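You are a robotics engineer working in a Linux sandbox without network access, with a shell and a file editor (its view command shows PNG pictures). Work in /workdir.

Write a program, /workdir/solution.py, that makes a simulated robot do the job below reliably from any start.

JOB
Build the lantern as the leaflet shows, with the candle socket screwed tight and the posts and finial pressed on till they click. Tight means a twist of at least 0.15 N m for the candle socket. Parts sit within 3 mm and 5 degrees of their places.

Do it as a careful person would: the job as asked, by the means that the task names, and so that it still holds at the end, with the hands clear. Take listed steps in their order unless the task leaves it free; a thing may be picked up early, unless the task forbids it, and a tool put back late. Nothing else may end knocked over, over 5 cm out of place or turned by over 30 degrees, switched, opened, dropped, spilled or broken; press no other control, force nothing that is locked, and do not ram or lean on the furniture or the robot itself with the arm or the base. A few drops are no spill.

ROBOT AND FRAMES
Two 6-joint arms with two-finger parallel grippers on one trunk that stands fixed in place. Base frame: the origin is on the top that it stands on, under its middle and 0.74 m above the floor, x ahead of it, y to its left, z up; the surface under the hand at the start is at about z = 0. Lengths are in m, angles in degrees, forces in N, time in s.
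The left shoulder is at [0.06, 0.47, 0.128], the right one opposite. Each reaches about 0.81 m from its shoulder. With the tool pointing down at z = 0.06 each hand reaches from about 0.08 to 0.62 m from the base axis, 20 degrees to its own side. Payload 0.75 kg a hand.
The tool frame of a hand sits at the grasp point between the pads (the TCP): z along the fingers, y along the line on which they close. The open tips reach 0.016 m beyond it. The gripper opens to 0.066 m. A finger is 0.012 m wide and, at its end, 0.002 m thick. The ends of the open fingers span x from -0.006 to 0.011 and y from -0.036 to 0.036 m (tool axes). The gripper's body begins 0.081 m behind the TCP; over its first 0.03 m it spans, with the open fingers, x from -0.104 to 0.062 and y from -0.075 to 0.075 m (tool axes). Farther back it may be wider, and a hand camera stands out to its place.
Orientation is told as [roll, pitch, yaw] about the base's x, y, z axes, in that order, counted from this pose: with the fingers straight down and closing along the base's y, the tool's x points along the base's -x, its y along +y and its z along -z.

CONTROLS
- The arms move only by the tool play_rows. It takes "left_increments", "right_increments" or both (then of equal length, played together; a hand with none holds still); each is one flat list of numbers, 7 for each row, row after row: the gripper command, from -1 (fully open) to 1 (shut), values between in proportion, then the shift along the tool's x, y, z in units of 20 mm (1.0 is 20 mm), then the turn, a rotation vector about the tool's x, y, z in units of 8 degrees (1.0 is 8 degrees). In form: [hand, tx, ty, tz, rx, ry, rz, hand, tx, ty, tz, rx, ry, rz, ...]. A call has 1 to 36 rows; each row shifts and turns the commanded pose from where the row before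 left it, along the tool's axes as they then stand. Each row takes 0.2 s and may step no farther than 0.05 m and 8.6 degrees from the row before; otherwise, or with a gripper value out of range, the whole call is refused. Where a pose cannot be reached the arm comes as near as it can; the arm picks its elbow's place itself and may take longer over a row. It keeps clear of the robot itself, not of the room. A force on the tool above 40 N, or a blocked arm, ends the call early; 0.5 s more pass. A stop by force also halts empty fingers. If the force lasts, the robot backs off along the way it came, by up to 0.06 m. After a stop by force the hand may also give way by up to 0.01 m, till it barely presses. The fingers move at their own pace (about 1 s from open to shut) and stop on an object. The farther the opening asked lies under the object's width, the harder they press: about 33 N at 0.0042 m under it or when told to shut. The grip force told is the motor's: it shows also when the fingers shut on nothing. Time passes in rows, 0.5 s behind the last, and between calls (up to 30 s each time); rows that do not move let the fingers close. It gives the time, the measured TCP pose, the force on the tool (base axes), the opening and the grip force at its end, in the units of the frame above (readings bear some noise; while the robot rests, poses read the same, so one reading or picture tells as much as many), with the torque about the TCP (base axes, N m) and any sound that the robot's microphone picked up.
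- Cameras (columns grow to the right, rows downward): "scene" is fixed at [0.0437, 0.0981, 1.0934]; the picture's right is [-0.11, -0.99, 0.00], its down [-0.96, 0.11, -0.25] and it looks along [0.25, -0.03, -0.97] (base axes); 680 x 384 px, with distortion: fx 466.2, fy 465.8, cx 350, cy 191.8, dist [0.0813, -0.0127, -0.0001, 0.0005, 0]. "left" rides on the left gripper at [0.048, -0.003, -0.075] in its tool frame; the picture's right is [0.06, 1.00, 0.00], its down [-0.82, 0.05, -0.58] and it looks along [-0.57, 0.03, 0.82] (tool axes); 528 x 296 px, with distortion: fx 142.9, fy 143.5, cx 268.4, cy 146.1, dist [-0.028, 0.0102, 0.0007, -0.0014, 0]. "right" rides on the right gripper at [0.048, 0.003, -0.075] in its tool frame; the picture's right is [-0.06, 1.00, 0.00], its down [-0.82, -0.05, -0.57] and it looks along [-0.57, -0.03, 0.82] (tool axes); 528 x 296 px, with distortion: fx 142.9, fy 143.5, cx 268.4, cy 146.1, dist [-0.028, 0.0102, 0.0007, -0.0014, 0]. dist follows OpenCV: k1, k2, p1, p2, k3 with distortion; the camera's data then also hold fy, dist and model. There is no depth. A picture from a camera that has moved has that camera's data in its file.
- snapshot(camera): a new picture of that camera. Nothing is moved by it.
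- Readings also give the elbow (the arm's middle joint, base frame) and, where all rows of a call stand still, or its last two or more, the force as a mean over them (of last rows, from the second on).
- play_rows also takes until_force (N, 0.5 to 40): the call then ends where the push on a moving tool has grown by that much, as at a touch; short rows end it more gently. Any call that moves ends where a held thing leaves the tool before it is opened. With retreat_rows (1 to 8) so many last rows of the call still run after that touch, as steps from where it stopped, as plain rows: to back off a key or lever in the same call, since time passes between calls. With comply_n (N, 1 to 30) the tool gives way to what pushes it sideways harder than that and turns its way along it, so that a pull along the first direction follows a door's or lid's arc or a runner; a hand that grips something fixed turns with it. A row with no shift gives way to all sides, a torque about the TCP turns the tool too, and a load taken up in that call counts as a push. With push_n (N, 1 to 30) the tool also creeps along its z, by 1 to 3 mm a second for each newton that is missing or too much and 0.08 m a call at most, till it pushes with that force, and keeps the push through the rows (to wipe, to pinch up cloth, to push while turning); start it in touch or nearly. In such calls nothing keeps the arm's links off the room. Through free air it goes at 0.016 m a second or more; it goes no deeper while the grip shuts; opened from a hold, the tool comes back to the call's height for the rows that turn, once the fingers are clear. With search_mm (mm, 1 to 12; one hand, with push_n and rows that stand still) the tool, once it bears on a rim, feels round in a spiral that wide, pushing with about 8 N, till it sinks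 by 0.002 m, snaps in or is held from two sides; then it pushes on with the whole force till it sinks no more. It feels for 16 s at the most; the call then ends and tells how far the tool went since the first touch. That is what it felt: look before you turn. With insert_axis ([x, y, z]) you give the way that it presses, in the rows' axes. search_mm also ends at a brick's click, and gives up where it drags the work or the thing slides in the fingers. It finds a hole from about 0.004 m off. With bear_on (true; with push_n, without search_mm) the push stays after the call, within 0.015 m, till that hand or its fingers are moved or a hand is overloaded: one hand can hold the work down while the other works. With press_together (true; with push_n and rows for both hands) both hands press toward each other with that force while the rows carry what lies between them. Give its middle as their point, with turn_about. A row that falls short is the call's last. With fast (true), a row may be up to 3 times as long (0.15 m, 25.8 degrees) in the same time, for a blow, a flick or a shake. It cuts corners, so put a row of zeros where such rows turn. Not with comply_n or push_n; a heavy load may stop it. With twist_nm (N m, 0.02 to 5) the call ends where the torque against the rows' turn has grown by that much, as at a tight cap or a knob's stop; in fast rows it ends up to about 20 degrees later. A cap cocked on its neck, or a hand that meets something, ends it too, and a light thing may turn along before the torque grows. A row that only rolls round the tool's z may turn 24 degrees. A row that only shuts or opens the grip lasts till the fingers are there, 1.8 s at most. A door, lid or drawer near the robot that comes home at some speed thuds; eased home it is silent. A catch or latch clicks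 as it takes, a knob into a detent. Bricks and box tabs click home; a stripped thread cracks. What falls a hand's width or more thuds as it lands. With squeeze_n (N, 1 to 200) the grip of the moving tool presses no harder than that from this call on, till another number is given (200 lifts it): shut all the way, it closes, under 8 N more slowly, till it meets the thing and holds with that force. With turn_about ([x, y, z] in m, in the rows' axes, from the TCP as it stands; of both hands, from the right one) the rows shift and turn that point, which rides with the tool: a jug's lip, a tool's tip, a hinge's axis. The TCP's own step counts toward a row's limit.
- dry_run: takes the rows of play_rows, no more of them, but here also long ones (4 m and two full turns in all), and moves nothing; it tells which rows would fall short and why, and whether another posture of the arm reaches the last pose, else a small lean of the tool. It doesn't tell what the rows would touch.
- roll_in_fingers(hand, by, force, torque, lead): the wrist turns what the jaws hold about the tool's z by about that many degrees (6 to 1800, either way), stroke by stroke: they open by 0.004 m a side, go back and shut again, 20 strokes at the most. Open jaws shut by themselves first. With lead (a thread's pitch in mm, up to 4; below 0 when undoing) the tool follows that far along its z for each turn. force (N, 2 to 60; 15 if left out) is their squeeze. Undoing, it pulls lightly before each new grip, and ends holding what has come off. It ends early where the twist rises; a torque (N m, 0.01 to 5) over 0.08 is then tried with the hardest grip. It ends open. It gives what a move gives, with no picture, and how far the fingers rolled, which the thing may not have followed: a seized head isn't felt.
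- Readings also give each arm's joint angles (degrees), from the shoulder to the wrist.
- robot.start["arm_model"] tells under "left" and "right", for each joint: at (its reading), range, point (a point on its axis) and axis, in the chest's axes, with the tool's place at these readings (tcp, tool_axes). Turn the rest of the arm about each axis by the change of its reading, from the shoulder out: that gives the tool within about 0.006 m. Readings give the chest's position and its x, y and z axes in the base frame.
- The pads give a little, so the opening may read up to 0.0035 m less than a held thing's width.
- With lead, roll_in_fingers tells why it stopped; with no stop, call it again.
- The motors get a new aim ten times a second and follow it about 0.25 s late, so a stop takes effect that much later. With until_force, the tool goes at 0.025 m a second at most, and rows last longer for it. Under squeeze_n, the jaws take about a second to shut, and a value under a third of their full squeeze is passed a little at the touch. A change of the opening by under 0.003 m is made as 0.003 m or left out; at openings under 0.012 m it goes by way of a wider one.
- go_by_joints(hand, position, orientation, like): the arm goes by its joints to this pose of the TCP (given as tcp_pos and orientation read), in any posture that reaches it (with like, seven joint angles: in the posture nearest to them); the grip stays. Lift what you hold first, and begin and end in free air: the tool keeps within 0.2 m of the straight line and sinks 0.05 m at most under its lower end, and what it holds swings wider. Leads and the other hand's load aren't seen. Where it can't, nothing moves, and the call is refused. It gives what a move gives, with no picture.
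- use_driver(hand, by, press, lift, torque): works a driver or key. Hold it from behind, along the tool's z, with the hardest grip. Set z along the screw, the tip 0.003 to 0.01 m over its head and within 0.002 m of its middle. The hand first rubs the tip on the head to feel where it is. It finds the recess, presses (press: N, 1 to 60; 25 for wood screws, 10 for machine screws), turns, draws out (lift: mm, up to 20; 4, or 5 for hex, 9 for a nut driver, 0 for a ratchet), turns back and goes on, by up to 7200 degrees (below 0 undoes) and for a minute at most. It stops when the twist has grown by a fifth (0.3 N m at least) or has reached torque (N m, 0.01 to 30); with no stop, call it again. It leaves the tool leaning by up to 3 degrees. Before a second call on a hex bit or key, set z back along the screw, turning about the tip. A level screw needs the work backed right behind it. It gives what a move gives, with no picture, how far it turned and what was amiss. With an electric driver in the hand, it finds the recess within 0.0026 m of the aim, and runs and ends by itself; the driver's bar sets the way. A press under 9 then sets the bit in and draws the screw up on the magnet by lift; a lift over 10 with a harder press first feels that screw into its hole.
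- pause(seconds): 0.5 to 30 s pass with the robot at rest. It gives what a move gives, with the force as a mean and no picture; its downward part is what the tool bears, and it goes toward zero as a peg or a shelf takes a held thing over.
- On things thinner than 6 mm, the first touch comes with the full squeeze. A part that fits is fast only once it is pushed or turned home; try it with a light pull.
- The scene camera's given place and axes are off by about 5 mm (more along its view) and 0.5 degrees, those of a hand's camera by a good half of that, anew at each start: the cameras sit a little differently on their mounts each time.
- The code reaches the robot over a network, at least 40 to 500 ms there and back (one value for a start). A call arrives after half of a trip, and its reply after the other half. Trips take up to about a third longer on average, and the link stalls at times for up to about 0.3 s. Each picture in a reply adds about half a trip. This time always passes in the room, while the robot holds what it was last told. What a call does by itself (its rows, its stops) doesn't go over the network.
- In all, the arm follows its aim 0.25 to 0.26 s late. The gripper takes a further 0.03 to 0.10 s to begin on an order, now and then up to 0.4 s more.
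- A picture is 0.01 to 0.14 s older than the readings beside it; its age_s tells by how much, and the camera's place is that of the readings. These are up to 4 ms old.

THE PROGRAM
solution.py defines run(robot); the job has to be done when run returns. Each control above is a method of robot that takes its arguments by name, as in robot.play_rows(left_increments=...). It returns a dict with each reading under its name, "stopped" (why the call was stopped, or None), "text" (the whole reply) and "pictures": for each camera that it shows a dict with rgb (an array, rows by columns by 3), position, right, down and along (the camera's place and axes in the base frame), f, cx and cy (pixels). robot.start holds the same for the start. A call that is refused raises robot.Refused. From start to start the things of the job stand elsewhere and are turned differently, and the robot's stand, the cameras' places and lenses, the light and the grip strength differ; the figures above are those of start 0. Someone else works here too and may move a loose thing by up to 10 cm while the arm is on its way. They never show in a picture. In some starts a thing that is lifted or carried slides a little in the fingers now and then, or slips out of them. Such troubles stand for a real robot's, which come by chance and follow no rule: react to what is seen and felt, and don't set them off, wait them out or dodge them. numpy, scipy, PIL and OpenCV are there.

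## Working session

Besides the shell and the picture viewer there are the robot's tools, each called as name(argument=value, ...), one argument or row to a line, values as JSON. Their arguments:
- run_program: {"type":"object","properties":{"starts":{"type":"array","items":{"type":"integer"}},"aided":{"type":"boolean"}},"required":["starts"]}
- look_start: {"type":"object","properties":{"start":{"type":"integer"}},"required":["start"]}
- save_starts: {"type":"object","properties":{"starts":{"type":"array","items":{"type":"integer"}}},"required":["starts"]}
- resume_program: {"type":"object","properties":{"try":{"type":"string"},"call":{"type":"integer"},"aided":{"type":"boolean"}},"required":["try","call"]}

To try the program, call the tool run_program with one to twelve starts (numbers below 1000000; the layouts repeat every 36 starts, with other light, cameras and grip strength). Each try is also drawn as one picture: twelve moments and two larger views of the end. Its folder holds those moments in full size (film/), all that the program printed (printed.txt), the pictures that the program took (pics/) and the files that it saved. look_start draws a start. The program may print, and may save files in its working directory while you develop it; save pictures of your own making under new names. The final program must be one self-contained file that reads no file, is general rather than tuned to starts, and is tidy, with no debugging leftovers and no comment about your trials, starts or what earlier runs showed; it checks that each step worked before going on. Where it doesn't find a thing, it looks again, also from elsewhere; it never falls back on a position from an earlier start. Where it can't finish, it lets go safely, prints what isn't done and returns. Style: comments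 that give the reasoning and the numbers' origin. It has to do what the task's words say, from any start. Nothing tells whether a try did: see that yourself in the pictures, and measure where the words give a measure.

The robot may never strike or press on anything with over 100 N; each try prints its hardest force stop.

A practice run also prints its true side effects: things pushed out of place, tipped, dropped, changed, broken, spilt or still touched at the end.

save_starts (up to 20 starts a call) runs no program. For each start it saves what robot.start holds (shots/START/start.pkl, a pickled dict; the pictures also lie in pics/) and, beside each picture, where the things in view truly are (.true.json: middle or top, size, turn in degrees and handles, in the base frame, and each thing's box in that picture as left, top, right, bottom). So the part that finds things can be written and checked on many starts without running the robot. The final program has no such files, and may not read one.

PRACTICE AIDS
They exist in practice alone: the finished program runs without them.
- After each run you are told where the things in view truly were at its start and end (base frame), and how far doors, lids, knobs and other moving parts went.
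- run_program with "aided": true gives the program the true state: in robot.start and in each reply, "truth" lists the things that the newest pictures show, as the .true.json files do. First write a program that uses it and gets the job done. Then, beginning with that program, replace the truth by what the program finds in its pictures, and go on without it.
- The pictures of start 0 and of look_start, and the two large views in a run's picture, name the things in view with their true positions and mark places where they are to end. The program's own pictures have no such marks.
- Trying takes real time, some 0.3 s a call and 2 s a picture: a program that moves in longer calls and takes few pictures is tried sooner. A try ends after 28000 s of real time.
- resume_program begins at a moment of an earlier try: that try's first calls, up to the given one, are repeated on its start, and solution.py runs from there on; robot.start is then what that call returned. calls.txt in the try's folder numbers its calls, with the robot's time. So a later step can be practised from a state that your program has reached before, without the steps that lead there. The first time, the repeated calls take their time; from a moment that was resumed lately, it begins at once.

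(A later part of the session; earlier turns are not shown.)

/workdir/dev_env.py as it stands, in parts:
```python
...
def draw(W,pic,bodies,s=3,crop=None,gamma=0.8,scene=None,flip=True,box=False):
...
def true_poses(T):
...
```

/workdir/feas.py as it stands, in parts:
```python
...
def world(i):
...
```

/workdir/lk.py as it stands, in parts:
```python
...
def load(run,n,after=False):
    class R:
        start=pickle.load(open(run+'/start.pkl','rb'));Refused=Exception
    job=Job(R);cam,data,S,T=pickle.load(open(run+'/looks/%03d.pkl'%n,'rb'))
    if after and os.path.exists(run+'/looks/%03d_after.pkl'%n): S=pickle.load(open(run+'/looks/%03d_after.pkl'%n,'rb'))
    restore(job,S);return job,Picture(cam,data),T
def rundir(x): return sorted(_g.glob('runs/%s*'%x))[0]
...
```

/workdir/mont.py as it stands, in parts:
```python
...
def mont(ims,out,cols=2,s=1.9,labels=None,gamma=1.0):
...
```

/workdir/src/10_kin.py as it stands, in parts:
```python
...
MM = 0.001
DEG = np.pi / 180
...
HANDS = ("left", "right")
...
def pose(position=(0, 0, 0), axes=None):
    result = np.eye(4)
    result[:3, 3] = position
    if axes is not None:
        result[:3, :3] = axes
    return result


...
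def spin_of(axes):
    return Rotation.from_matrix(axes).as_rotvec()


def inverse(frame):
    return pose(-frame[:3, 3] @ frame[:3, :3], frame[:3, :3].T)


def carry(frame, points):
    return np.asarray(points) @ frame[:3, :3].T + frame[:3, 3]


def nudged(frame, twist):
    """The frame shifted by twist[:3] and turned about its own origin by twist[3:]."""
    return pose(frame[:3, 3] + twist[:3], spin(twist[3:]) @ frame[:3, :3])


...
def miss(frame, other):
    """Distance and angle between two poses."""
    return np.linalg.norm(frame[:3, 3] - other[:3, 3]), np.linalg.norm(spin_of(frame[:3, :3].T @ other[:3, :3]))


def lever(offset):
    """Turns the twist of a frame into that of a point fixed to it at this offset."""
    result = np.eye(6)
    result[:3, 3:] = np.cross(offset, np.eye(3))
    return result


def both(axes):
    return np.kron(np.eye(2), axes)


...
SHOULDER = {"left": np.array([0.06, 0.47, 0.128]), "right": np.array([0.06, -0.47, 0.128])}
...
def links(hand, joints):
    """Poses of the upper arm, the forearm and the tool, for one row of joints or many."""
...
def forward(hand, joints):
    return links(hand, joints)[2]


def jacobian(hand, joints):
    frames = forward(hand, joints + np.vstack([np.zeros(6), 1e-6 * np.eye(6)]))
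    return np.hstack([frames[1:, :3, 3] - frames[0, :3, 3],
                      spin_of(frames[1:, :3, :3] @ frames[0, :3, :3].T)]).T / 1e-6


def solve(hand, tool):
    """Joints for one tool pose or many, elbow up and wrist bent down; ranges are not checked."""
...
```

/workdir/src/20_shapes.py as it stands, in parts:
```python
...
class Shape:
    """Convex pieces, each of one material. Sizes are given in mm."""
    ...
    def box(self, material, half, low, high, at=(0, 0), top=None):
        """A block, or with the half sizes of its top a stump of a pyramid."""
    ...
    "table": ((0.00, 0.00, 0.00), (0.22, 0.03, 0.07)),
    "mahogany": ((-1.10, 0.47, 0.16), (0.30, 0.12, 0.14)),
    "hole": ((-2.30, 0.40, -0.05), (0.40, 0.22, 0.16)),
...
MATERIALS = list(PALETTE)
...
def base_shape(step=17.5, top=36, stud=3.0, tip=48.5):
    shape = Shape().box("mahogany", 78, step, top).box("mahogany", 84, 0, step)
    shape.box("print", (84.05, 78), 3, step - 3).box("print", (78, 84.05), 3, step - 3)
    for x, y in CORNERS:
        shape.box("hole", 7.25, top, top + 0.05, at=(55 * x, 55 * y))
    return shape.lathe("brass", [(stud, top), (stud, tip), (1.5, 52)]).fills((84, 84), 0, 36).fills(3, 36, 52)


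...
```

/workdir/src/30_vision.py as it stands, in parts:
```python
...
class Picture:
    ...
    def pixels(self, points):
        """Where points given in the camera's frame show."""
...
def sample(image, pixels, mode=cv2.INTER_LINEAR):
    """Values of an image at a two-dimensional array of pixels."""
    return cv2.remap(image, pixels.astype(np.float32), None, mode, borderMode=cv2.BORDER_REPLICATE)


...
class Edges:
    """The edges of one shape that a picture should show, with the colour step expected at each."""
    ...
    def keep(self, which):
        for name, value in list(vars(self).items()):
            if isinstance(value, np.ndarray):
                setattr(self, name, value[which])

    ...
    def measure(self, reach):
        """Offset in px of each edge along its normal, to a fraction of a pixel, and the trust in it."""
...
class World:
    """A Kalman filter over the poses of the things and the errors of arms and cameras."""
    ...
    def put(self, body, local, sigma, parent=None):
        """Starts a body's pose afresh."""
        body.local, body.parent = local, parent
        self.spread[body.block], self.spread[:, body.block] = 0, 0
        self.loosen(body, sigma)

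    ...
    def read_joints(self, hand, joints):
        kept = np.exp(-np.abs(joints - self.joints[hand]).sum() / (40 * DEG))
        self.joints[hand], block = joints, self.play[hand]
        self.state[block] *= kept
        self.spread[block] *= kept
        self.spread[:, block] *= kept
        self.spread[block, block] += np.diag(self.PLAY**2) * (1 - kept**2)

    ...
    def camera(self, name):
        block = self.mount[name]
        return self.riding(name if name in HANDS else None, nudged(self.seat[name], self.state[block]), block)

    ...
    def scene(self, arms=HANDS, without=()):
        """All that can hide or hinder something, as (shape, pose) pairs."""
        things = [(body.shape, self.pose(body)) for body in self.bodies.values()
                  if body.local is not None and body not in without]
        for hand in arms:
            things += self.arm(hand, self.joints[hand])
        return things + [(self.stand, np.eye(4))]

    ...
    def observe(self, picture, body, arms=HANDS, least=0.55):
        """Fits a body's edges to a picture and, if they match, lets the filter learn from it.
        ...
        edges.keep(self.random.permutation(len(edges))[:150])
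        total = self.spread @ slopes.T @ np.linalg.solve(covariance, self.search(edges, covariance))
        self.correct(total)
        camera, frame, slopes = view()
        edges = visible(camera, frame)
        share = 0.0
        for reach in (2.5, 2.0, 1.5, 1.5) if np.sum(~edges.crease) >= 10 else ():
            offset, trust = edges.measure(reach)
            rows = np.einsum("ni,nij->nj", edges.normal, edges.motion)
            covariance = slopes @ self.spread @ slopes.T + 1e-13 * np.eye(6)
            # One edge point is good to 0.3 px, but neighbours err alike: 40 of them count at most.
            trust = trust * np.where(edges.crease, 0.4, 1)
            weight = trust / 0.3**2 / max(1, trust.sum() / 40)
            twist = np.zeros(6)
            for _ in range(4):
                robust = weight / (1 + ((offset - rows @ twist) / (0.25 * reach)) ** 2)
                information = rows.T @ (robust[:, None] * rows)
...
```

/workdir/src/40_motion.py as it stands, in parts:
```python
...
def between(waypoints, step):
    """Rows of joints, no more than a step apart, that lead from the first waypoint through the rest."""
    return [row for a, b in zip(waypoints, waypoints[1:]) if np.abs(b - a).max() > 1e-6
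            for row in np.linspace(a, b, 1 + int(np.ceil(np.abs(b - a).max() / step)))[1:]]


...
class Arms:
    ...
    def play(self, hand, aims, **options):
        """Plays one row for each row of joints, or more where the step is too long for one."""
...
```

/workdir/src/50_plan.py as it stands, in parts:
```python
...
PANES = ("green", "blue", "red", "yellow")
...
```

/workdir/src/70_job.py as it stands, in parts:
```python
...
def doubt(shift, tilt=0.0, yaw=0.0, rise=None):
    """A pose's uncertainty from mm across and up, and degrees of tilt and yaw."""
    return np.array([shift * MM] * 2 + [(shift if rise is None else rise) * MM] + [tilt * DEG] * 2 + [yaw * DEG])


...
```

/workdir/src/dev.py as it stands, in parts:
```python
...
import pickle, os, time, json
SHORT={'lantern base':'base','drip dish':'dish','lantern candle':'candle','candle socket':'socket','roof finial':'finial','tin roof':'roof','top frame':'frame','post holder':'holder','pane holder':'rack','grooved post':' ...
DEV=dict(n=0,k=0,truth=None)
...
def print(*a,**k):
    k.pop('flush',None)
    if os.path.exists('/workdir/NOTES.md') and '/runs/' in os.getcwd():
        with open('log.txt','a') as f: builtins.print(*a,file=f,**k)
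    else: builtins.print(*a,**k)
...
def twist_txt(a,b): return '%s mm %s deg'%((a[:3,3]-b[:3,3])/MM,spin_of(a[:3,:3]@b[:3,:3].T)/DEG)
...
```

```bash
cd /workdir && cat > cal4.py <<'E'
from lk import *
np.set_printoptions(precision=1)
def grav(h,q):
    F=links(h,q+np.vstack([np.zeros(6),1e-6*np.eye(6)]))
    c=lambda k,p:(F[k][:,:3,:3]@np.array(p)+F[k][:,:3,3])[:,2]
    U=0.8*c(0,(.02,0,.2))+0.65*c(1,(0,0,.15))+0.85*c(2,(-0.015,0,-.11))
    return (U[1:]-U[0])/1e-6*9.81
def feats(h,q,seat,mode):
    J=jacobian(h,q);T=forward(h,q);C=T@seat;Lv=lever(C[:3,3]-T[:3,3]);J=Lv@J;g=grav(h,q)
    F={'q':J*World.OFFSET,'m':both(T[:3,:3])*World.MOUNT,'sag':J*g/np.array([1,4,2,.5,.5,.1])*DEG,'bl':J*np.tanh(g/np.array([1,.3,.2,.08,.08,.02]))*.5*DEG,
       'gain':J*(q-np.array([60,0,90,0,70,0])*DEG)*.01,'ecc':np.hstack([J*np.sin(q),J*np.cos(q)])*.4*DEG,'foot':lever(C[:3,3]-SHOULDER[h])*np.r_[[2*MM]*3,[.3*DEG]*3],'tool':Lv@both(T[:3,:3])*np.r_[[2*MM]*3,[2*DEG]*3]}
    return np.hstack([F[k] for k in mode.split('+')])
DATA={r:pickle.load(open(rundir(r)+'/cal3.pkl','rb')) for r in sys.argv[1:]}
for mode in('q+m','q+m+sag','q+m+bl','q+m+gain','q+m+ecc','q+m+foot','q+m+tool','q+m+sag+bl','q+m+sag+foot'):
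  print(mode)
  for r,D in DATA.items():
    for h in HANDS:
      A=[];Y=[];C=[]
      for cam,q,F,cov,sh,given,seat,n in D:
        if cam!=h or sum((x or 0)>.7 for x in sh)<2: continue
        G=forward(h,q)@seat;A.append(feats(h,q,seat,mode));Y.append(np.r_[F[:3,3]-G[:3,3],spin_of(F[:3,:3]@G[:3,:3].T)]);C.append(cov+np.diag(np.r_[[.4*MM]*3,[.08*DEG]*3])**2)
      w=np.ones(len(A));I=[np.linalg.inv(c) for c in C]
      for it in range(5):
        H=np.eye(A[0].shape[1])+sum(k*a.T@c@a for a,c,k in zip(A,I,w));x=np.linalg.solve(H,sum(k*a.T@c@y for a,c,y,k in zip(A,I,Y,w)))
        E=np.array([y-a@x for a,y in zip(A,Y)]);chi=np.array([e@c@e for e,c in zip(E,I)]);w=1/(1+chi/20)
      ev=(20*np.log(1+chi/20)).sum()+x@x+np.linalg.slogdet(H)[1]
      print(' ',r[4:],h[0],len(A),'ev %.0f'%ev,(E.std(0)*np.r_[[1e3]*3,[573]*3]),'dq',x[:6]*World.OFFSET/DEG,x[12:])
E
python3 cal4.py 012_start9 012_start22; python3 - <<'E'
from lk import *
for n in(17,26,35):
    job,pic,T=load(rundir('011'),n);print(job.world.joints['right']/DEG)
E
```

```text
q+m
  start9 l 54 ev 511 [0.7 0.7 0.8 1.3 1.7 1.4] dq [ 1.   0.4 -0.2 -2.4 -0.6  0.9] []
  start9 r 55 ev 650 [0.9 0.8 1.  1.4 1.9 1. ] dq [ 0.  -0.5  0.   1.4 -1.2  2.1] []
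  start22 l 49 ev 467 [0.9 1.1 0.9 1.6 1.3 1.1] dq [-0.1 -0.1  0.4 -0.1 -0.1  1.1] []
  start22 r 25 ev 310 [1.  1.5 1.3 3.3 2.  1.4] dq [ 0.5 -0.5  0.2  0.3 -1.8  0.9] []
q+m+sag
  start9 l 54 ev 535 [0.7 0.7 0.8 1.3 1.7 1.4] dq [ 1.   0.5 -0.3 -2.4 -0.6  0.9] [ 0.   0.  -0.1 -0.1  0.  -0.1]
  start9 r 55 ev 628 [0.9 0.8 0.8 1.4 1.9 1. ] dq [ 0.  -1.   0.6  1.4 -1.2  2.1] [ 0.  -0.2  0.3 -0.1 -0.1  0.1]
  start22 l 49 ev 484 [1.  1.1 0.9 1.5 1.3 1.1] dq [-0.1 -0.1  0.7 -0.1 -0.1  1.1] [ 0.  -0.   0.2  0.1  0.  -0.1]
  start22 r 25 ev 329 [1.  1.5 1.3 3.3 1.9 1.4] dq [ 0.5 -0.6  0.4  0.3 -1.8  0.9] [ 0.  -0.1  0.1  0.1  0.1  0. ]
q+m+bl
  start9 l 54 ev 525 [0.7 0.7 0.8 1.3 1.7 1.4] dq [ 1.   0.3 -0.1 -2.4 -0.6  0.9] [ 0.  -0.2  0.1 -0.1  0.  -0.1]
  start9 r 55 ev 664 [0.9 0.8 1.  1.4 1.9 1. ] dq [ 0.  -0.4  0.   1.4 -1.1  2.1] [ 0.   0.3 -0.   0.   0.1  0.1]
  start22 l 49 ev 482 [0.9 1.1 0.9 1.6 1.3 1.1] dq [-0.1 -0.1  0.3 -0.1 -0.1  1.1] [ 0.   0.  -0.2  0.1  0.1 -0. ]
  start22 r 25 ev 322 [1.  1.5 1.3 3.3 2.  1.4] dq [ 0.5 -0.4  0.1  0.3 -1.8  0.9] [ 0.   0.3 -0.1  0.   0.2  0. ]
q+m+gain
  start9 l 54 ev 533 [0.7 0.7 0.8 1.3 1.7 1.4] dq [ 1.   0.3 -0.3 -2.4 -0.5  0.9] [ 0.4  0.3  0.3 -0.1  0.1 -0. ]
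  start9 r 55 ev 589 [0.7 0.7 0.8 1.4 1.9 1.3] dq [-0.1 -0.9 -0.   1.4 -0.9  2.1] [1.2 1.  0.4 0.  0.1 0. ]
  start22 l 49 ev 467 [0.9 1.1 0.9 1.5 1.3 1.4] dq [-0.1 -0.1  0.2 -0.1  0.1  1.1] [0.5 0.6 0.4 0.1 0.1 0. ]
  start22 r 25 ev 324 [1.  1.5 1.3 3.3 1.9 1.4] dq [ 0.4 -0.8  0.2  0.3 -1.7  0.9] [ 0.3  0.8  0.5  0.   0.2 -0.1]
q+m+ecc
  start9 l 54 ev 533 [0.7 0.7 0.8 1.3 1.7 1.5] dq [ 1.   0.3 -0.4 -2.4 -0.4  0.9] [ 0.2  0.5  0.3 -0.2 -0.4  0.  -0.4  0.1 -0.6 -0.  -0.4  0.2]
  start9 r 55 ev 584 [0.7 0.7 0.8 1.4 1.8 1.2] dq [ 0.4 -0.8  0.1  1.  -1.1  2.2] [-0.1  1.4 -0.2  0.1  0.5  0.3 -2.  -0.3 -0.5  1.2  0.  -0.2]
  start22 l 49 ev 446 [0.9 1.  0.8 1.4 1.3 1.2] dq [-0.4  0.   0.   0.2  0.3  1.1] [ 1.1  0.8  0.5  0.1 -0.6  0.1 -0.3 -0.3 -0.9 -1.  -0.4  0.2]
  start22 r 25 ev 323 [1.  1.5 1.3 3.3 1.9 1.4] dq [ 0.4 -0.5  0.1  0.  -1.5  0.9] [ 0.2  0.9  0.5 -0.3 -0.3  0.1 -0.3 -0.8 -0.7  0.7 -0.7 -0.2]
q+m+foot
  start9 l 54 ev 421 [0.6 0.7 0.7 1.1 1.5 1.3] dq [ 0.7  0.3 -0.3 -2.3 -0.5  0.7] [-0.8 -0.4 -0.6  0.7 -0.4 -0.2]
  start9 r 55 ev 483 [0.7 0.6 0.8 1.4 1.8 0.8] dq [-0.2  0.3 -0.9  1.2 -1.   1.9] [-2.  -1.2 -0.   1.1  0.8 -0. ]
  start22 l 49 ev 349 [0.7 0.9 0.7 1.3 1.4 1. ] dq [0.  0.3 0.1 0.1 0.  1.1] [ 0.3  0.8 -0.8 -0.4 -1.3 -0. ]
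  start22 r 25 ev 299 [1.  1.5 1.3 3.2 1.8 1.4] dq [ 0.1 -0.3  0.1  0.3 -1.8  0.5] [-2.   0.4  0.4  0.1 -0.1  0. ]
q+m+tool
  start9 l 54 ev 519 [0.7 0.7 0.8 1.3 1.7 1.4] dq [ 1.   0.4 -0.2 -2.4 -0.6  0.5] [ 0.4 -0.7 -0.2  0.  -0.1 -0.2]
  start9 r 55 ev 658 [0.9 0.8 1.  1.4 1.9 1. ] dq [ 0.  -0.5  0.   1.4 -1.2  1.2] [ 0.3  0.1 -0.7  0.  -0.1  0.5]
  start22 l 49 ev 475 [0.9 1.1 0.9 1.6 1.3 1.1] dq [-0.1 -0.1  0.4 -0.1 -0.1  0.6] [-0.5  0.2  0.2 -0.  -0.1 -0.2]
  start22 r 25 ev 318 [1.  1.5 1.3 3.3 2.  1.4] dq [ 0.5 -0.5  0.1  0.3 -1.8  0.5] [ 0.5 -0.  -0.2 -0.  -0.   0.2]
q+m+sag+bl
  start9 l 54 ev 545 [0.7 0.7 0.8 1.3 1.7 1.4] dq [ 1.   0.3 -0.2 -2.4 -0.7  0.9] [ 0.   0.  -0.1 -0.  -0.   0.6  0.  -0.3  0.2 -0.   0.1 -0.5]
  start9 r 55 ev 638 [0.9 0.8 0.8 1.4 1.9 1. ] dq [ 0.  -0.7  0.5  1.4 -1.2  2.1] [ 0.  -0.2  0.3 -0.2 -0.1  0.   0.   0.6 -0.4  0.1  0.   0. ]
  start22 l 49 ev 496 [1.  1.1 0.9 1.5 1.3 1.1] dq [-0.1 -0.1  0.5 -0.1 -0.1  1.1] [ 0.  -0.   0.2  0.2  0.  -0.1  0.   0.  -0.4 -0.1  0.  -0. ]
  start22 r 25 ev 337 [1.  1.5 1.3 3.2 1.9 1.4] dq [ 0.5 -0.4  0.3  0.2 -1.8  0.9] [ 0.  -0.1  0.2  0.2  0.   0.3  0.   0.3 -0.3 -0.1  0.2 -0.2]
q+m+sag+foot
  start9 l 54 ev 448 [0.6 0.7 0.7 1.1 1.5 1.3] dq [ 0.7  0.3 -0.2 -2.3 -0.5  0.7] [ 0.   0.   0.1  0.   0.  -0.  -0.8 -0.3 -0.6  0.9 -0.3 -0.2]
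  start9 r 55 ev 502 [0.7 0.6 0.8 1.4 1.8 0.9] dq [-0.2  0.2 -0.4  1.2 -1.   1.9] [ 0.  -0.1  0.2 -0.  -0.1  0.1 -2.  -0.9 -0.1  1.4  0.7 -0. ]
  start22 l 49 ev 365 [0.8 0.9 0.6 1.2 1.4 1. ] dq [0.  0.3 0.2 0.1 0.1 1.1] [ 0.   0.1  0.2  0.2  0.1 -0.   0.2  1.  -1.1  0.3 -1.  -0. ]
  start22 r 25 ev 319 [1.  1.5 1.3 3.2 1.8 1.4] dq [ 0.1 -0.4  0.4  0.3 -1.8  0.5] [ 0.  -0.1  0.2 -0.  -0.1  0.  -2.1  0.4  0.3  0.2 -0.1  0. ]
[105.43   0.36 134.62 -82.07  47.96 117.94]
[110.84  -6.37 144.89 -82.89  52.11 125.45]
[105.49   0.23 133.39 -80.54  48.56 117.15]
```

```bash
cd /workdir && cat > t14.py <<'E'
from lk import *
np.set_printoptions(precision=2)
run=rundir('011')
for n in(17,19,26,28,35,37,38):
    job,pic,T=load(run,n);w=job.world;h=pic.camera;b=w.play[h]
    F0,sl=w.camera(h);print(n,(w.joints[h]/DEG).round(),'prior sd',np.sqrt(np.diag(sl@w.spread@sl.T))/np.r_[[MM]*3,[DEG]*3])
    w.spread[b,b]+=np.diag(np.r_[[4*MM]*3,[1.5*DEG]*3]**2)
    r=[w.observe(pic,x) for x in(job.panes['green'],job.rack,job.base,job.finial,job.candle,job.frame,job.base)];F,sl=w.camera(h)
    t=np.r_[F[:3,3]-F0[:3,3],spin_of(F[:3,:3]@F0[:3,:3].T)];T=w.pose(h)
    J=lever(F[:3,3]-T[:3,3])@jacobian(h,w.joints[h])
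    print('   ',[None if x is None else round(x,2) for x in r],t/np.r_[[MM]*3,[DEG]*3],'sd',np.sqrt(np.diag(sl@w.spread@sl.T))/np.r_[[MM]*3,[DEG]*3],'dq',np.linalg.solve(J,t)/DEG)
E
python3 t14.py
```

```text
17 [105.   0. 135. -82.  48. 118.] prior sd [0.95 1.14 0.88 0.27 0.26 0.28]
    [np.float64(0.92), np.float64(0.71), np.float64(0.44), np.float64(0.59), np.float64(0.76), np.float64(0.93), np.float64(0.45)] [-5.51 -0.74  0.46 -0.24  0.07  0.52] sd [0.58 0.56 0.46 0.06 0.08 0.09] dq [ 1.03 -0.03 -0.16  0.78  0.32 -0.48]
19 [105.   0. 135. -82.  48. 118.] prior sd [0.95 1.14 0.88 0.27 0.26 0.28]
    [np.float64(0.91), np.float64(0.66), np.float64(0.48), np.float64(0.65), np.float64(0.71), np.float64(0.87), np.float64(0.46)] [-5.59 -0.61  0.13 -0.22  0.03  0.51] sd [0.57 0.54 0.45 0.06 0.09 0.09] dq [ 1.06  0.05 -0.16  0.69  0.38 -0.36]
26 [111.  -6. 145. -83.  52. 125.] prior sd [0.88 1.02 0.83 0.23 0.23 0.24]
    [np.float64(0.92), np.float64(0.71), np.float64(0.43), None, None, np.float64(0.92), np.float64(0.44)] [-4.68  0.6   2.95  0.39 -0.52  0.2 ] sd [0.71 0.65 0.6  0.11 0.11 0.14] dq [ 1.32 -0.12 -0.47  0.62  1.25 -0.33]
28 [111.  -6. 145. -83.  52. 125.] prior sd [0.88 1.02 0.83 0.23 0.23 0.24]
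    [np.float64(0.93), np.float64(0.74), np.float64(0.35), None, None, np.float64(0.86), np.float64(0.39)] [-4.64  0.48  2.98  0.37 -0.51  0.26] sd [0.72 0.67 0.6  0.11 0.12 0.14] dq [ 1.3  -0.16 -0.44  0.6   1.2  -0.37]
35 [105.   0. 133. -81.  49. 117.] prior sd [0.91 1.02 0.85 0.23 0.23 0.25]
    [np.float64(0.95), np.float64(0.67), np.float64(0.48), np.float64(0.85), np.float64(0.82), np.float64(0.88), np.float64(0.46)] [-4.05  1.91  1.78  0.36 -0.59  0.01] sd [0.57 0.5  0.45 0.06 0.08 0.09] dq [ 0.95  0.27 -0.59  0.11  1.14  0.09]
37 [105.   0. 133. -81.  49. 117.] prior sd [0.85 0.96 0.79 0.19 0.19 0.19]
    [np.float64(0.96), np.float64(0.68), np.float64(0.46), None, np.float64(0.83), np.float64(0.88), np.float64(0.47)] [-2.59  1.99  2.78  0.13 -0.64 -0.6 ] sd [0.57 0.51 0.46 0.09 0.09 0.09] dq [ 0.72  0.23 -0.83  0.81  1.5  -0.55]
38 [105.   0. 133. -81.  49. 117.] prior sd [0.85 0.96 0.8  0.19 0.19 0.19]
    [np.float64(0.97), np.float64(0.66), np.float64(0.52), np.float64(0.69), np.float64(0.88), np.float64(0.88), np.float64(0.5)] [-2.88  1.88  1.94  0.39 -0.82 -0.61] sd [0.57 0.49 0.45 0.07 0.09 0.09] dq [ 0.88  0.35 -0.67  0.28  1.7   0.16]
```

```bash
cd /workdir && cat > cal3.py <<'E'
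from lk import *
run=rundir(sys.argv[1]);N=len([f for f in os.listdir(run+'/looks') if 'after' not in f])
job,pic,T=load(run,14);w=job.world
World.PLAY=np.array([4*MM]*3+[1.2*DEG]*3)
TP={}
for n in range(1,N+1):
    T=pickle.load(open(run+'/looks/%03d.pkl'%n,'rb'))[3]
    for k,v in true_poses(T).items():
        if k[:4]!='post' and (k!='rack' or any(t['name']=='pane holder' for t in T)): TP.setdefault(k,v)
for k,v in TP.items(): w.put(w.bodies[k],v,doubt(.35,.02 if k not in PANES else .5,.3,.1))
B=[job.base,job.frame,job.holder,job.roof,job.rack,*job.panes.values(),job.finial,job.socket,job.dish,job.candle]
B=[b for b in B if b.local is not None];out=[]
for n in range(14,N+1):
    cam,data,S,T=pickle.load(open(run+'/looks/%03d.pkl'%n,'rb'));pic=Picture(cam,data)
    tb=true_poses(T).get('base')
    if tb is not None and miss(tb,w.pose(job.base))[0]>.003: print('moved at',n);w.put(job.base,tb,doubt(.35,.02,.3,.1))
    for h in HANDS:
        w.joints[h]=S['joints'][h]+(5 if h==cam else 0);w.read_joints(h,S['joints'][h]);w.width[h]=S['width'][h]
    r=[w.observe(pic,b,least=0.65) for b in B];r[0]=w.observe(pic,job.base,least=0.65) if (r[0] or 0)<.65 else r[0]
    F,sl=w.camera(cam);out.append((cam,S['joints'][cam],F,sl@w.spread@sl.T,r,pic.given,w.seat[cam],n))
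for k,v in TP.items(): print(k,twist_txt(w.pose(w.bodies[k]),v))
pickle.dump(out,open(run+'/cal3.pkl','wb'))
E
(python3 cal3.py 012_start9 > f1.txt &  python3 cal3.py 012_start22 > f2.txt; wait); cat f1.txt f2.txt
python3 - <<'E'
s=open('cal4.py').read()
s=s.replace("'tool':Lv","'len':np.vstack([np.c_[links(h,q)[0][:3,0],links(h,q)[0][:3,2],links(h,q)[1][:3,2],links(h,q)[0][:3,1]],np.zeros((3,4))])*2*MM,'ft':np.eye(6)[:,:3]*2*MM,'tool':Lv")
s=s.replace("for mode in('q+m','q+m+sag','q+m+bl','q+m+gain','q+m+ecc','q+m+foot','q+m+tool','q+m+sag+bl','q+m+sag+foot')","for mode in('q+m','q+m+sag','q+m+gain','q+m+foot','q+m+ft','q+m+len','q+m+foot+len','q+m+foot+sag')")
open('cal4.py','w').write(s)
E
python3 cal4.py 012_start9 012_start22
```

```text
moved at 25
moved at 26
base [-9.65 58.52 -0.16] mm [0.01 0.04 1.18] deg
dish [-0.15  0.16 -0.21] mm [ 0.03  0.05 -0.  ] deg
candle [1.14 1.14 1.08] mm [-0.  0. -0.] deg
blue [-1.18 -0.75 -0.08] mm [0.01 1.14 0.12] deg
yellow [-0.39 -0.81  0.24] mm [0.06 1.02 0.25] deg
red [-0.7  -0.82 -0.24] mm [0.03 1.09 0.26] deg
green [ 1.18 -0.79 -0.33] mm [-0.04 -1.4  -0.04] deg
frame [ 0.93 -1.53  0.1 ] mm [-0.01 -0.01 -0.13] deg
roof [ 0.35  0.56 -0.13] mm [-0.06  0.01 -0.09] deg
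socket [ 0.36  0.16 -0.06] mm [ 0.   -0.    0.48] deg
finial [-0.51  1.25 -0.09] mm [ 0.   -0.    0.04] deg
rack [-0.45 -0.34  0.01] mm [-0.01  0.08 -0.17] deg
holder [ 1.16  1.7  -0.17] mm [-0.01  0.04  0.1 ] deg
base [-1.44  0.43 -0.21] mm [-0.02  0.02 -0.13] deg
dish [ 0.42 -0.01 -0.34] mm [ 0.   -0.02  0.  ] deg
candle [0.39 2.35 0.35] mm [-0.01 -0.01  0.  ] deg
blue [-1.03 -0.56  0.15] mm [0.65 1.14 0.4 ] deg
yellow [-0.32 -1.46  0.37] mm [0.45 1.55 0.19] deg
red [-0.31 -0.54  0.  ] mm [0.39 1.34 0.4 ] deg
green [ 1.82 -1.42 -0.21] mm [ 0.12 -1.33  0.37] deg
frame [-0.08 -0.55  0.1 ] mm [ 0.   -0.   -0.02] deg
roof [ 0.47  0.71 -0.2 ] mm [-0.02  0.01 -0.08] deg
socket [ 0.63 -0.44 -0.24] mm [0.   0.   1.58] deg
finial [-0.07  1.77  0.02] mm [-0.    0.    0.46] deg
rack [-0.3  -0.61  0.12] mm [-0.    0.03 -0.2 ] deg
holder [0.19 0.84 0.04] mm [-0.04  0.03  0.26] deg
q+m
  start9 l 54 ev 722 [0.9 0.7 0.8 1.5 2.  1.5] dq [ 1.3  0.4 -0.2 -2.5 -0.7  1.2] []
  start9 r 55 ev 754 [0.9 0.9 1.1 1.3 1.9 1. ] dq [ 0.2 -0.7  0.3  1.4 -1.2  2.3] []
  start22 l 52 ev 554 [1.  0.8 0.9 1.4 1.6 1.2] dq [ 0.1  0.2  0.1 -0.1 -0.   1.3] []
  start22 r 44 ev 575 [1.7 1.4 1.3 2.6 3.1 1.8] dq [ 0.5 -0.7  0.5  0.4 -1.9  0.8] []
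q+m+sag
  start9 l 54 ev 737 [0.9 0.7 0.8 1.5 2.  1.5] dq [ 1.3  0.6 -0.3 -2.5 -0.7  1.2] [ 0.   0.1 -0.1 -0.   0.1 -0.2]
  start9 r 55 ev 701 [0.9 0.9 0.9 1.4 2.  1. ] dq [ 0.2 -1.3  1.3  1.4 -1.2  2.4] [ 0.  -0.3  0.5 -0.2 -0.1 -0. ]
  start22 l 52 ev 579 [1.  0.8 0.9 1.3 1.6 1.2] dq [ 0.1  0.3  0.1 -0.1 -0.   1.3] [ 0.   0.   0.   0.   0.1 -0.1]
  start22 r 44 ev 589 [1.6 1.4 1.3 2.6 3.1 1.7] dq [ 0.5 -1.2  0.8  0.4 -2.   0.8] [ 0.  -0.2  0.1 -0.  -0.   0. ]
q+m+gain
  start9 l 54 ev 742 [0.9 0.7 0.8 1.5 2.1 1.5] dq [ 1.2  0.4 -0.3 -2.5 -0.6  1.2] [ 0.3  0.   0.2 -0.1  0.1  0. ]
  start9 r 55 ev 628 [0.7 0.7 0.9 1.4 1.9 1.3] dq [ 0.  -1.2  0.2  1.4 -0.9  2.4] [ 1.5  1.   0.2 -0.2 -0.1  0. ]
  start22 l 52 ev 566 [1.  0.8 0.8 1.3 1.6 1.2] dq [ 0.1  0.2 -0.1 -0.1  0.1  1.3] [0.3 0.4 0.4 0.  0.3 0. ]
  start22 r 44 ev 573 [1.7 1.4 1.3 2.6 3.  1.6] dq [ 0.4 -1.1  0.7  0.4 -1.9  0.8] [ 0.7  0.9  0.3  0.  -0.1 -0. ]
q+m+foot
  start9 l 54 ev 435 [0.7 0.6 0.7 1.  1.4 1. ] dq [ 0.7  0.3 -0.3 -2.3 -0.5  0.7] [-1.5 -0.7 -0.7  0.7 -0.8 -0.2]
  start9 r 55 ev 476 [0.6 0.5 0.8 1.3 1.8 1. ] dq [-0.2  0.1 -0.7  1.2 -1.   1.9] [-3.  -1.3  0.2  0.4  0.8 -0.1]
  start22 l 52 ev 413 [0.9 0.7 0.6 1.1 1.5 1. ] dq [-0.1  0.4 -0.   0.1  0.1  1.1] [-0.3 -0.1 -0.6 -0.2 -1.1  0. ]
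  start22 r 44 ev 521 [1.5 1.5 1.4 2.5 2.9 1.7] dq [ 0.1 -0.4  0.1  0.3 -1.9  0.4] [-2.9 -0.4  0.3 -0.2  1.1  0. ]
q+m+ft
  start9 l 54 ev 523 [0.8 0.6 0.7 1.1 1.5 1.2] dq [ 0.6  0.4 -0.3 -2.5 -0.6  0.6] [-2.4 -1.1 -0.5]
  start9 r 55 ev 506 [0.6 0.6 0.9 1.3 1.8 1. ] dq [-0.2  0.1 -0.7  1.4 -1.   2. ] [-2.3 -1.5  0.2]
  start22 l 52 ev 510 [1.  0.7 0.8 1.2 1.5 1.2] dq [-0.2  0.2 -0.  -0.1  0.1  1. ] [-0.9 -0.3 -0.6]
  start22 r 44 ev 536 [1.6 1.5 1.4 2.6 2.9 1.7] dq [ 0.2 -0.3 -0.   0.4 -1.9  0.6] [-2.  -0.7  0.3]
q+m+len
  start9 l 54 ev 596 [0.9 0.8 0.8 1.1 1.5 1.3] dq [ 0.8  0.3 -0.1 -2.6 -0.6  0.7] [ 0.2 -0.5  0.2 -2. ]
  start9 r 55 ev 623 [0.7 0.8 0.9 1.3 1.8 1. ] dq [-0.  -0.1 -0.5  1.4 -1.1  2.1] [ 0.  -0.9 -1.1  1. ]
  start22 l 52 ev 520 [1.  0.8 0.8 1.2 1.5 1.2] dq [-0.1  0.1  0.1 -0.1  0.1  1.1] [-0.1 -0.4  0.4 -0.8]
  start22 r 44 ev 560 [1.6 1.4 1.4 2.6 2.9 1.7] dq [ 0.3 -0.4  0.2  0.4 -1.9  0.6] [-0.4 -0.1 -0.3  1.3]
q+m+foot+len
  start9 l 54 ev 435 [0.7 0.6 0.6 1.  1.4 1. ] dq [ 0.7  0.2 -0.2 -2.3 -0.6  0.7] [-1.9 -0.3 -0.4  0.7 -0.8 -0.2  0.2  0.   0.5  0.2]
  start9 r 55 ev 455 [0.5 0.5 0.8 1.3 1.8 1. ] dq [-0.3 -0.1 -0.5  1.2 -1.   1.9] [-3.3 -2.7  0.1  0.5  0.9 -0.1  0.5  1.   0.9  0.5]
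  start22 l 52 ev 404 [0.9 0.7 0.6 1.1 1.5 1. ] dq [-0.1  0.3  0.1  0.1  0.1  1.1] [-0.6  0.4 -0.3 -0.2 -1.1  0.   0.2  0.4  0.8  0.3]
  start22 r 44 ev 513 [1.5 1.5 1.3 2.5 2.8 1.7] dq [-0.  -0.4 -0.   0.2 -1.9  0.3] [-2.5 -2.   0.5 -0.2  1.3 -0.  -0.1  0.6  0.8  1.2]
q+m+foot+sag
  start9 l 54 ev 457 [0.7 0.6 0.6 1.  1.4 1. ] dq [ 0.7  0.4 -0.2 -2.3 -0.5  0.7] [-1.6 -0.6 -0.8  0.9 -0.7 -0.2  0.   0.1  0.1  0.   0.1 -0.1]
  start9 r 55 ev 496 [0.6 0.5 0.8 1.3 1.8 1. ] dq [-0.2 -0.  -0.1  1.2 -1.   1.9] [-2.9 -1.   0.   0.7  0.7 -0.1  0.  -0.1  0.3 -0.  -0.  -0. ]
  start22 l 52 ev 434 [0.9 0.7 0.6 1.  1.5 1. ] dq [-0.1  0.3  0.2  0.1  0.1  1.1] [-0.3 -0.1 -0.9  0.  -1.   0.   0.   0.   0.1  0.   0.1  0.1]
  start22 r 44 ev 542 [1.4 1.5 1.3 2.5 2.8 1.7] dq [ 0.  -0.7  0.5  0.3 -1.9  0.4] [-2.9 -0.4  0.1 -0.6  1.2  0.   0.  -0.1  0.3  0.1 -0.   0. ]
```

```bash
cd /workdir && cat > t14.py <<'E'
from lk import *
np.set_printoptions(precision=2)
ims=[]
for rn,n in(('011',17),('011',35),('012_start22',90),('012_start22',108)):
    run=rundir(rn)
    job,pic,T=load(run,n);w=job.world;h=pic.camera;b=w.play[h]
    for k,v in true_poses(T).items():
        if k in('base','holder'): w.put(w.bodies[k],v,doubt(.35,.02,.3,.1))
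    w.spread[b,b]+=np.diag(np.r_[[4*MM]*3,[1.5*DEG]*3]**2)
    r=[w.observe(pic,x,least=.4) for x in(job.panes['green'],job.rack,job.base,job.finial,job.candle,job.frame,job.base)];print(r)
    im=draw(w,pic,[job.base],s=7,flip=False)
    c=pic.pixels(carry(inverse(w.camera(h)[0])@w.pose(job.base),(0,0,.02)));x0,y0=np.clip(c-(65,45),0,pic.size-(130,90)).astype(int)
    ims.append(im[y0*7:(y0+90)*7,x0*7:(x0+130)*7][::-1,::-1])
mont(ims,'v/a.png',2,1)
E
python3 t14.py
```

```text
[np.float64(0.9230769230769231), np.float64(0.7142857142857143), np.float64(0.43312101910828027), np.float64(0.6666666666666666), np.float64(0.8235294117647058), np.float64(0.9333333333333333), np.float64(0.4394904458598726)]
[np.float64(0.9401709401709402), np.float64(0.6438356164383562), np.float64(0.45038167938931295), np.float64(0.8666666666666667), np.float64(0.8823529411764706), np.float64(0.875), np.float64(0.4728682170542636)]
[None, None, np.float64(0.6633165829145728), None, np.float64(0.5), None, np.float64(0.6650246305418719)]
[0.0, None, np.float64(0.7945205479452054), np.float64(0.5), np.float64(0.5714285714285714), None, np.float64(0.7927927927927928)]
```

View /workdir/v/a.png

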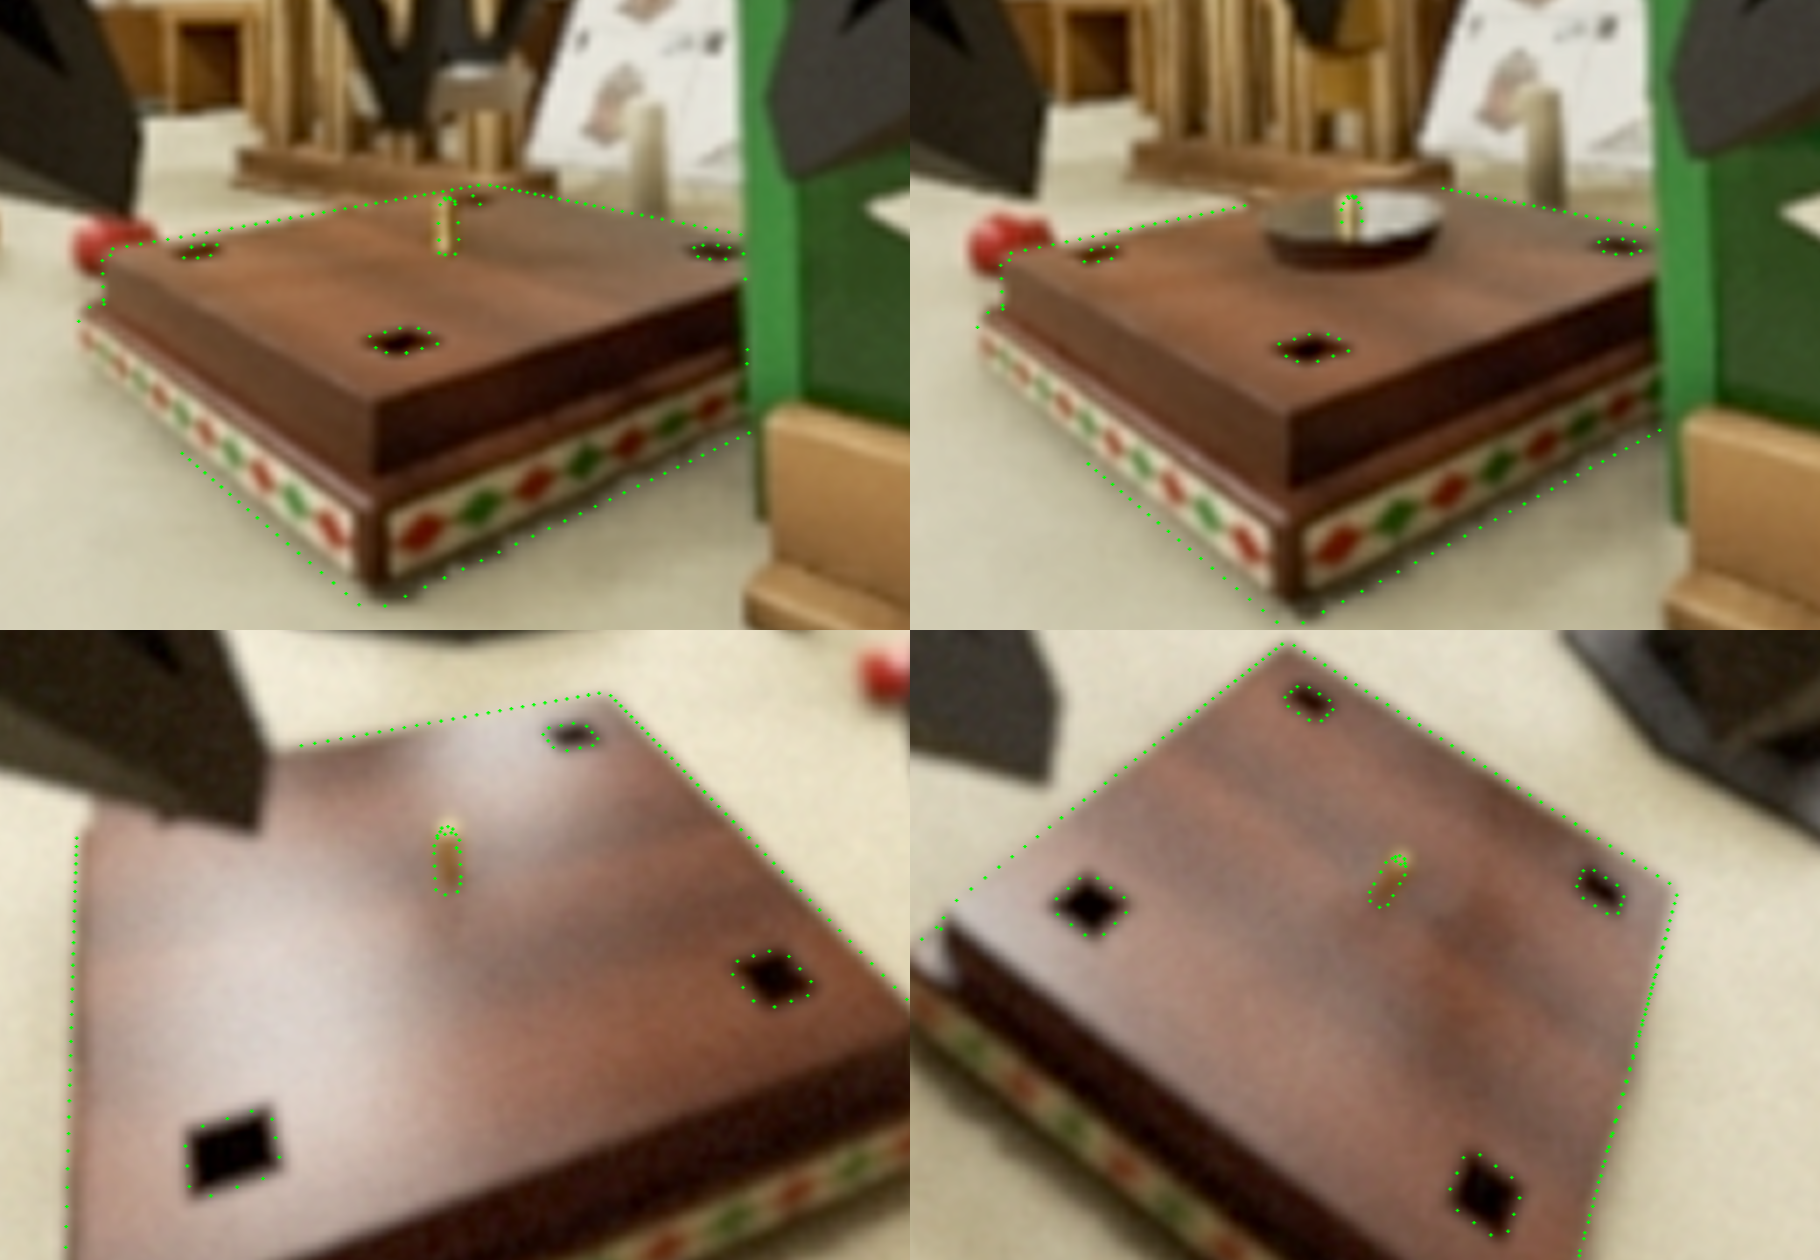

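```bash
cd /workdir && python3 - <<'E'
s=open('src/20_shapes.py').read()
s=s.replace('''    shape = Shape().box("mahogany", 78, step, top).box("mahogany", 84, 0, step)
    shape.box("print", (84.05, 78), 3, step - 3).box("print", (78, 84.05), 3, step - 3)
''','''    shape = Shape().box("mahogany", 78, step, top).box("print", 84, 0, step - 3).box("mahogany", 84, step - 3, step)
''')
open('src/20_shapes.py','w').write(s)
E
cat > t15.py <<'E'
from lk import *
np.set_printoptions(precision=2)
# per picture: fit camera pose + common outward bias (px) for base outline and holes, in several tone curves
for rn in('012_start9','012_start22'):
  run=rundir(rn);D=pickle.load(open(run+'/cal3.pkl','rb'))
  for h in HANDS:
    res={g:[] for g in(1.0,1.5,2.2)};wid=[]
    for cam,q,F,cov,sh,given,seat,n in D[::2]:
        if cam!=h or n<28 or (sh[0] or 0)<.6: continue
        job,pic,T=load(run,n);w=job.world;P=true_poses(T).get('base')
        if P is None: continue
        w.put(job.base,P,doubt(.3));rgb=pic.rgb.copy()
        for g in res:
            pic.rgb=(255*(rgb/255)**g).astype(np.float32);PP=P.copy()
            for it in range(3):
                sc=[(s,f) for s,f in w.scene() if s is not job.base.shape]+[(job.base.shape,PP)]
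                e=Edges(pic,F,job.base.shape,PP,sc)
                e.keep((np.abs(e.local[:,2]-.036)<.0005)&(np.abs(e.local[:,:2]).max(1)>.02))
                off,tr=e.measure(2);A=np.einsum('ni,nij->nj',e.normal,e.motion)
                hole=(e.between==MATERIALS.index('hole')).any(1);mah=np.where(e.between[:,0]==MATERIALS.index('mahogany'),1,-1)
                A=np.c_[A*np.r_[[.003]*3,[.02]*3],mah*hole,mah*~hole];wt=tr/.3**2
                for _ in range(4):
                    x=np.linalg.solve(A.T@(A*wt[:,None])+np.eye(8),A.T@(wt*off));wt=tr/.3**2/(1+((off-A@x)/.4)**2)
                PP=nudged(PP,x[:6]*np.r_[[.003]*3,[.02]*3])
            if (tr[hole]>.3).sum()>25 and (tr[~hole]>.3).sum()>80: res[g].append(np.r_[x[6:],1.48*np.median(np.abs(off-A@x))])
        ln=e.pixel[~hole]+(off[~hole]+np.arange(-3,3.1,.5)[:,None])[...,None]*e.normal[~hole];pr=sample(rgb,ln,cv2.INTER_CUBIC)[...,1]
        wid.append(np.median(np.abs(pr[-1]-pr[0])/np.maximum(np.abs(pr[7]-pr[5]),1)))
    print(rn,h,'edge width %.2f'%np.median(wid),*['| g%.1f %s sd %s'%(g,np.median(v,0),np.std(v,0)[:2]) for g,v in res.items()],len(res[1.0]))
E
python3 t15.py
```

```text
012_start9 left edge width 1.65 | g1.0 [0.05 0.12 0.11] sd [0.04 0.15] | g1.5 [0.2  0.04 0.12] sd [0.04 0.15] | g2.2 [ 0.33 -0.05  0.12] sd [0.03 0.13] 8
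012_start9 right edge width 2.00 | g1.0 [-0.12  0.21  0.11] sd [0.01 0.04] | g1.5 [0.07 0.11 0.12] sd [0.03 0.03] | g2.2 [ 0.23 -0.02  0.11] sd [0.02 0.01] 3
012_start22 left edge width 1.25 | g1.0 [ 0.19 -0.05  0.15] sd [0.08 0.16] | g1.5 [ 0.28 -0.11  0.14] sd [0.08 0.15] | g2.2 [ 0.37 -0.17  0.15] sd [0.08 0.15] 5
012_start22 right edge width 2.94 | g1.0 [-0.34  0.26  0.2 ] sd [0. 0.] | g1.5 [0.04 0.14 0.16] sd [0. 0.] | g2.2 [ 0.33 -0.02  0.15] sd [0. 0.] 1
```

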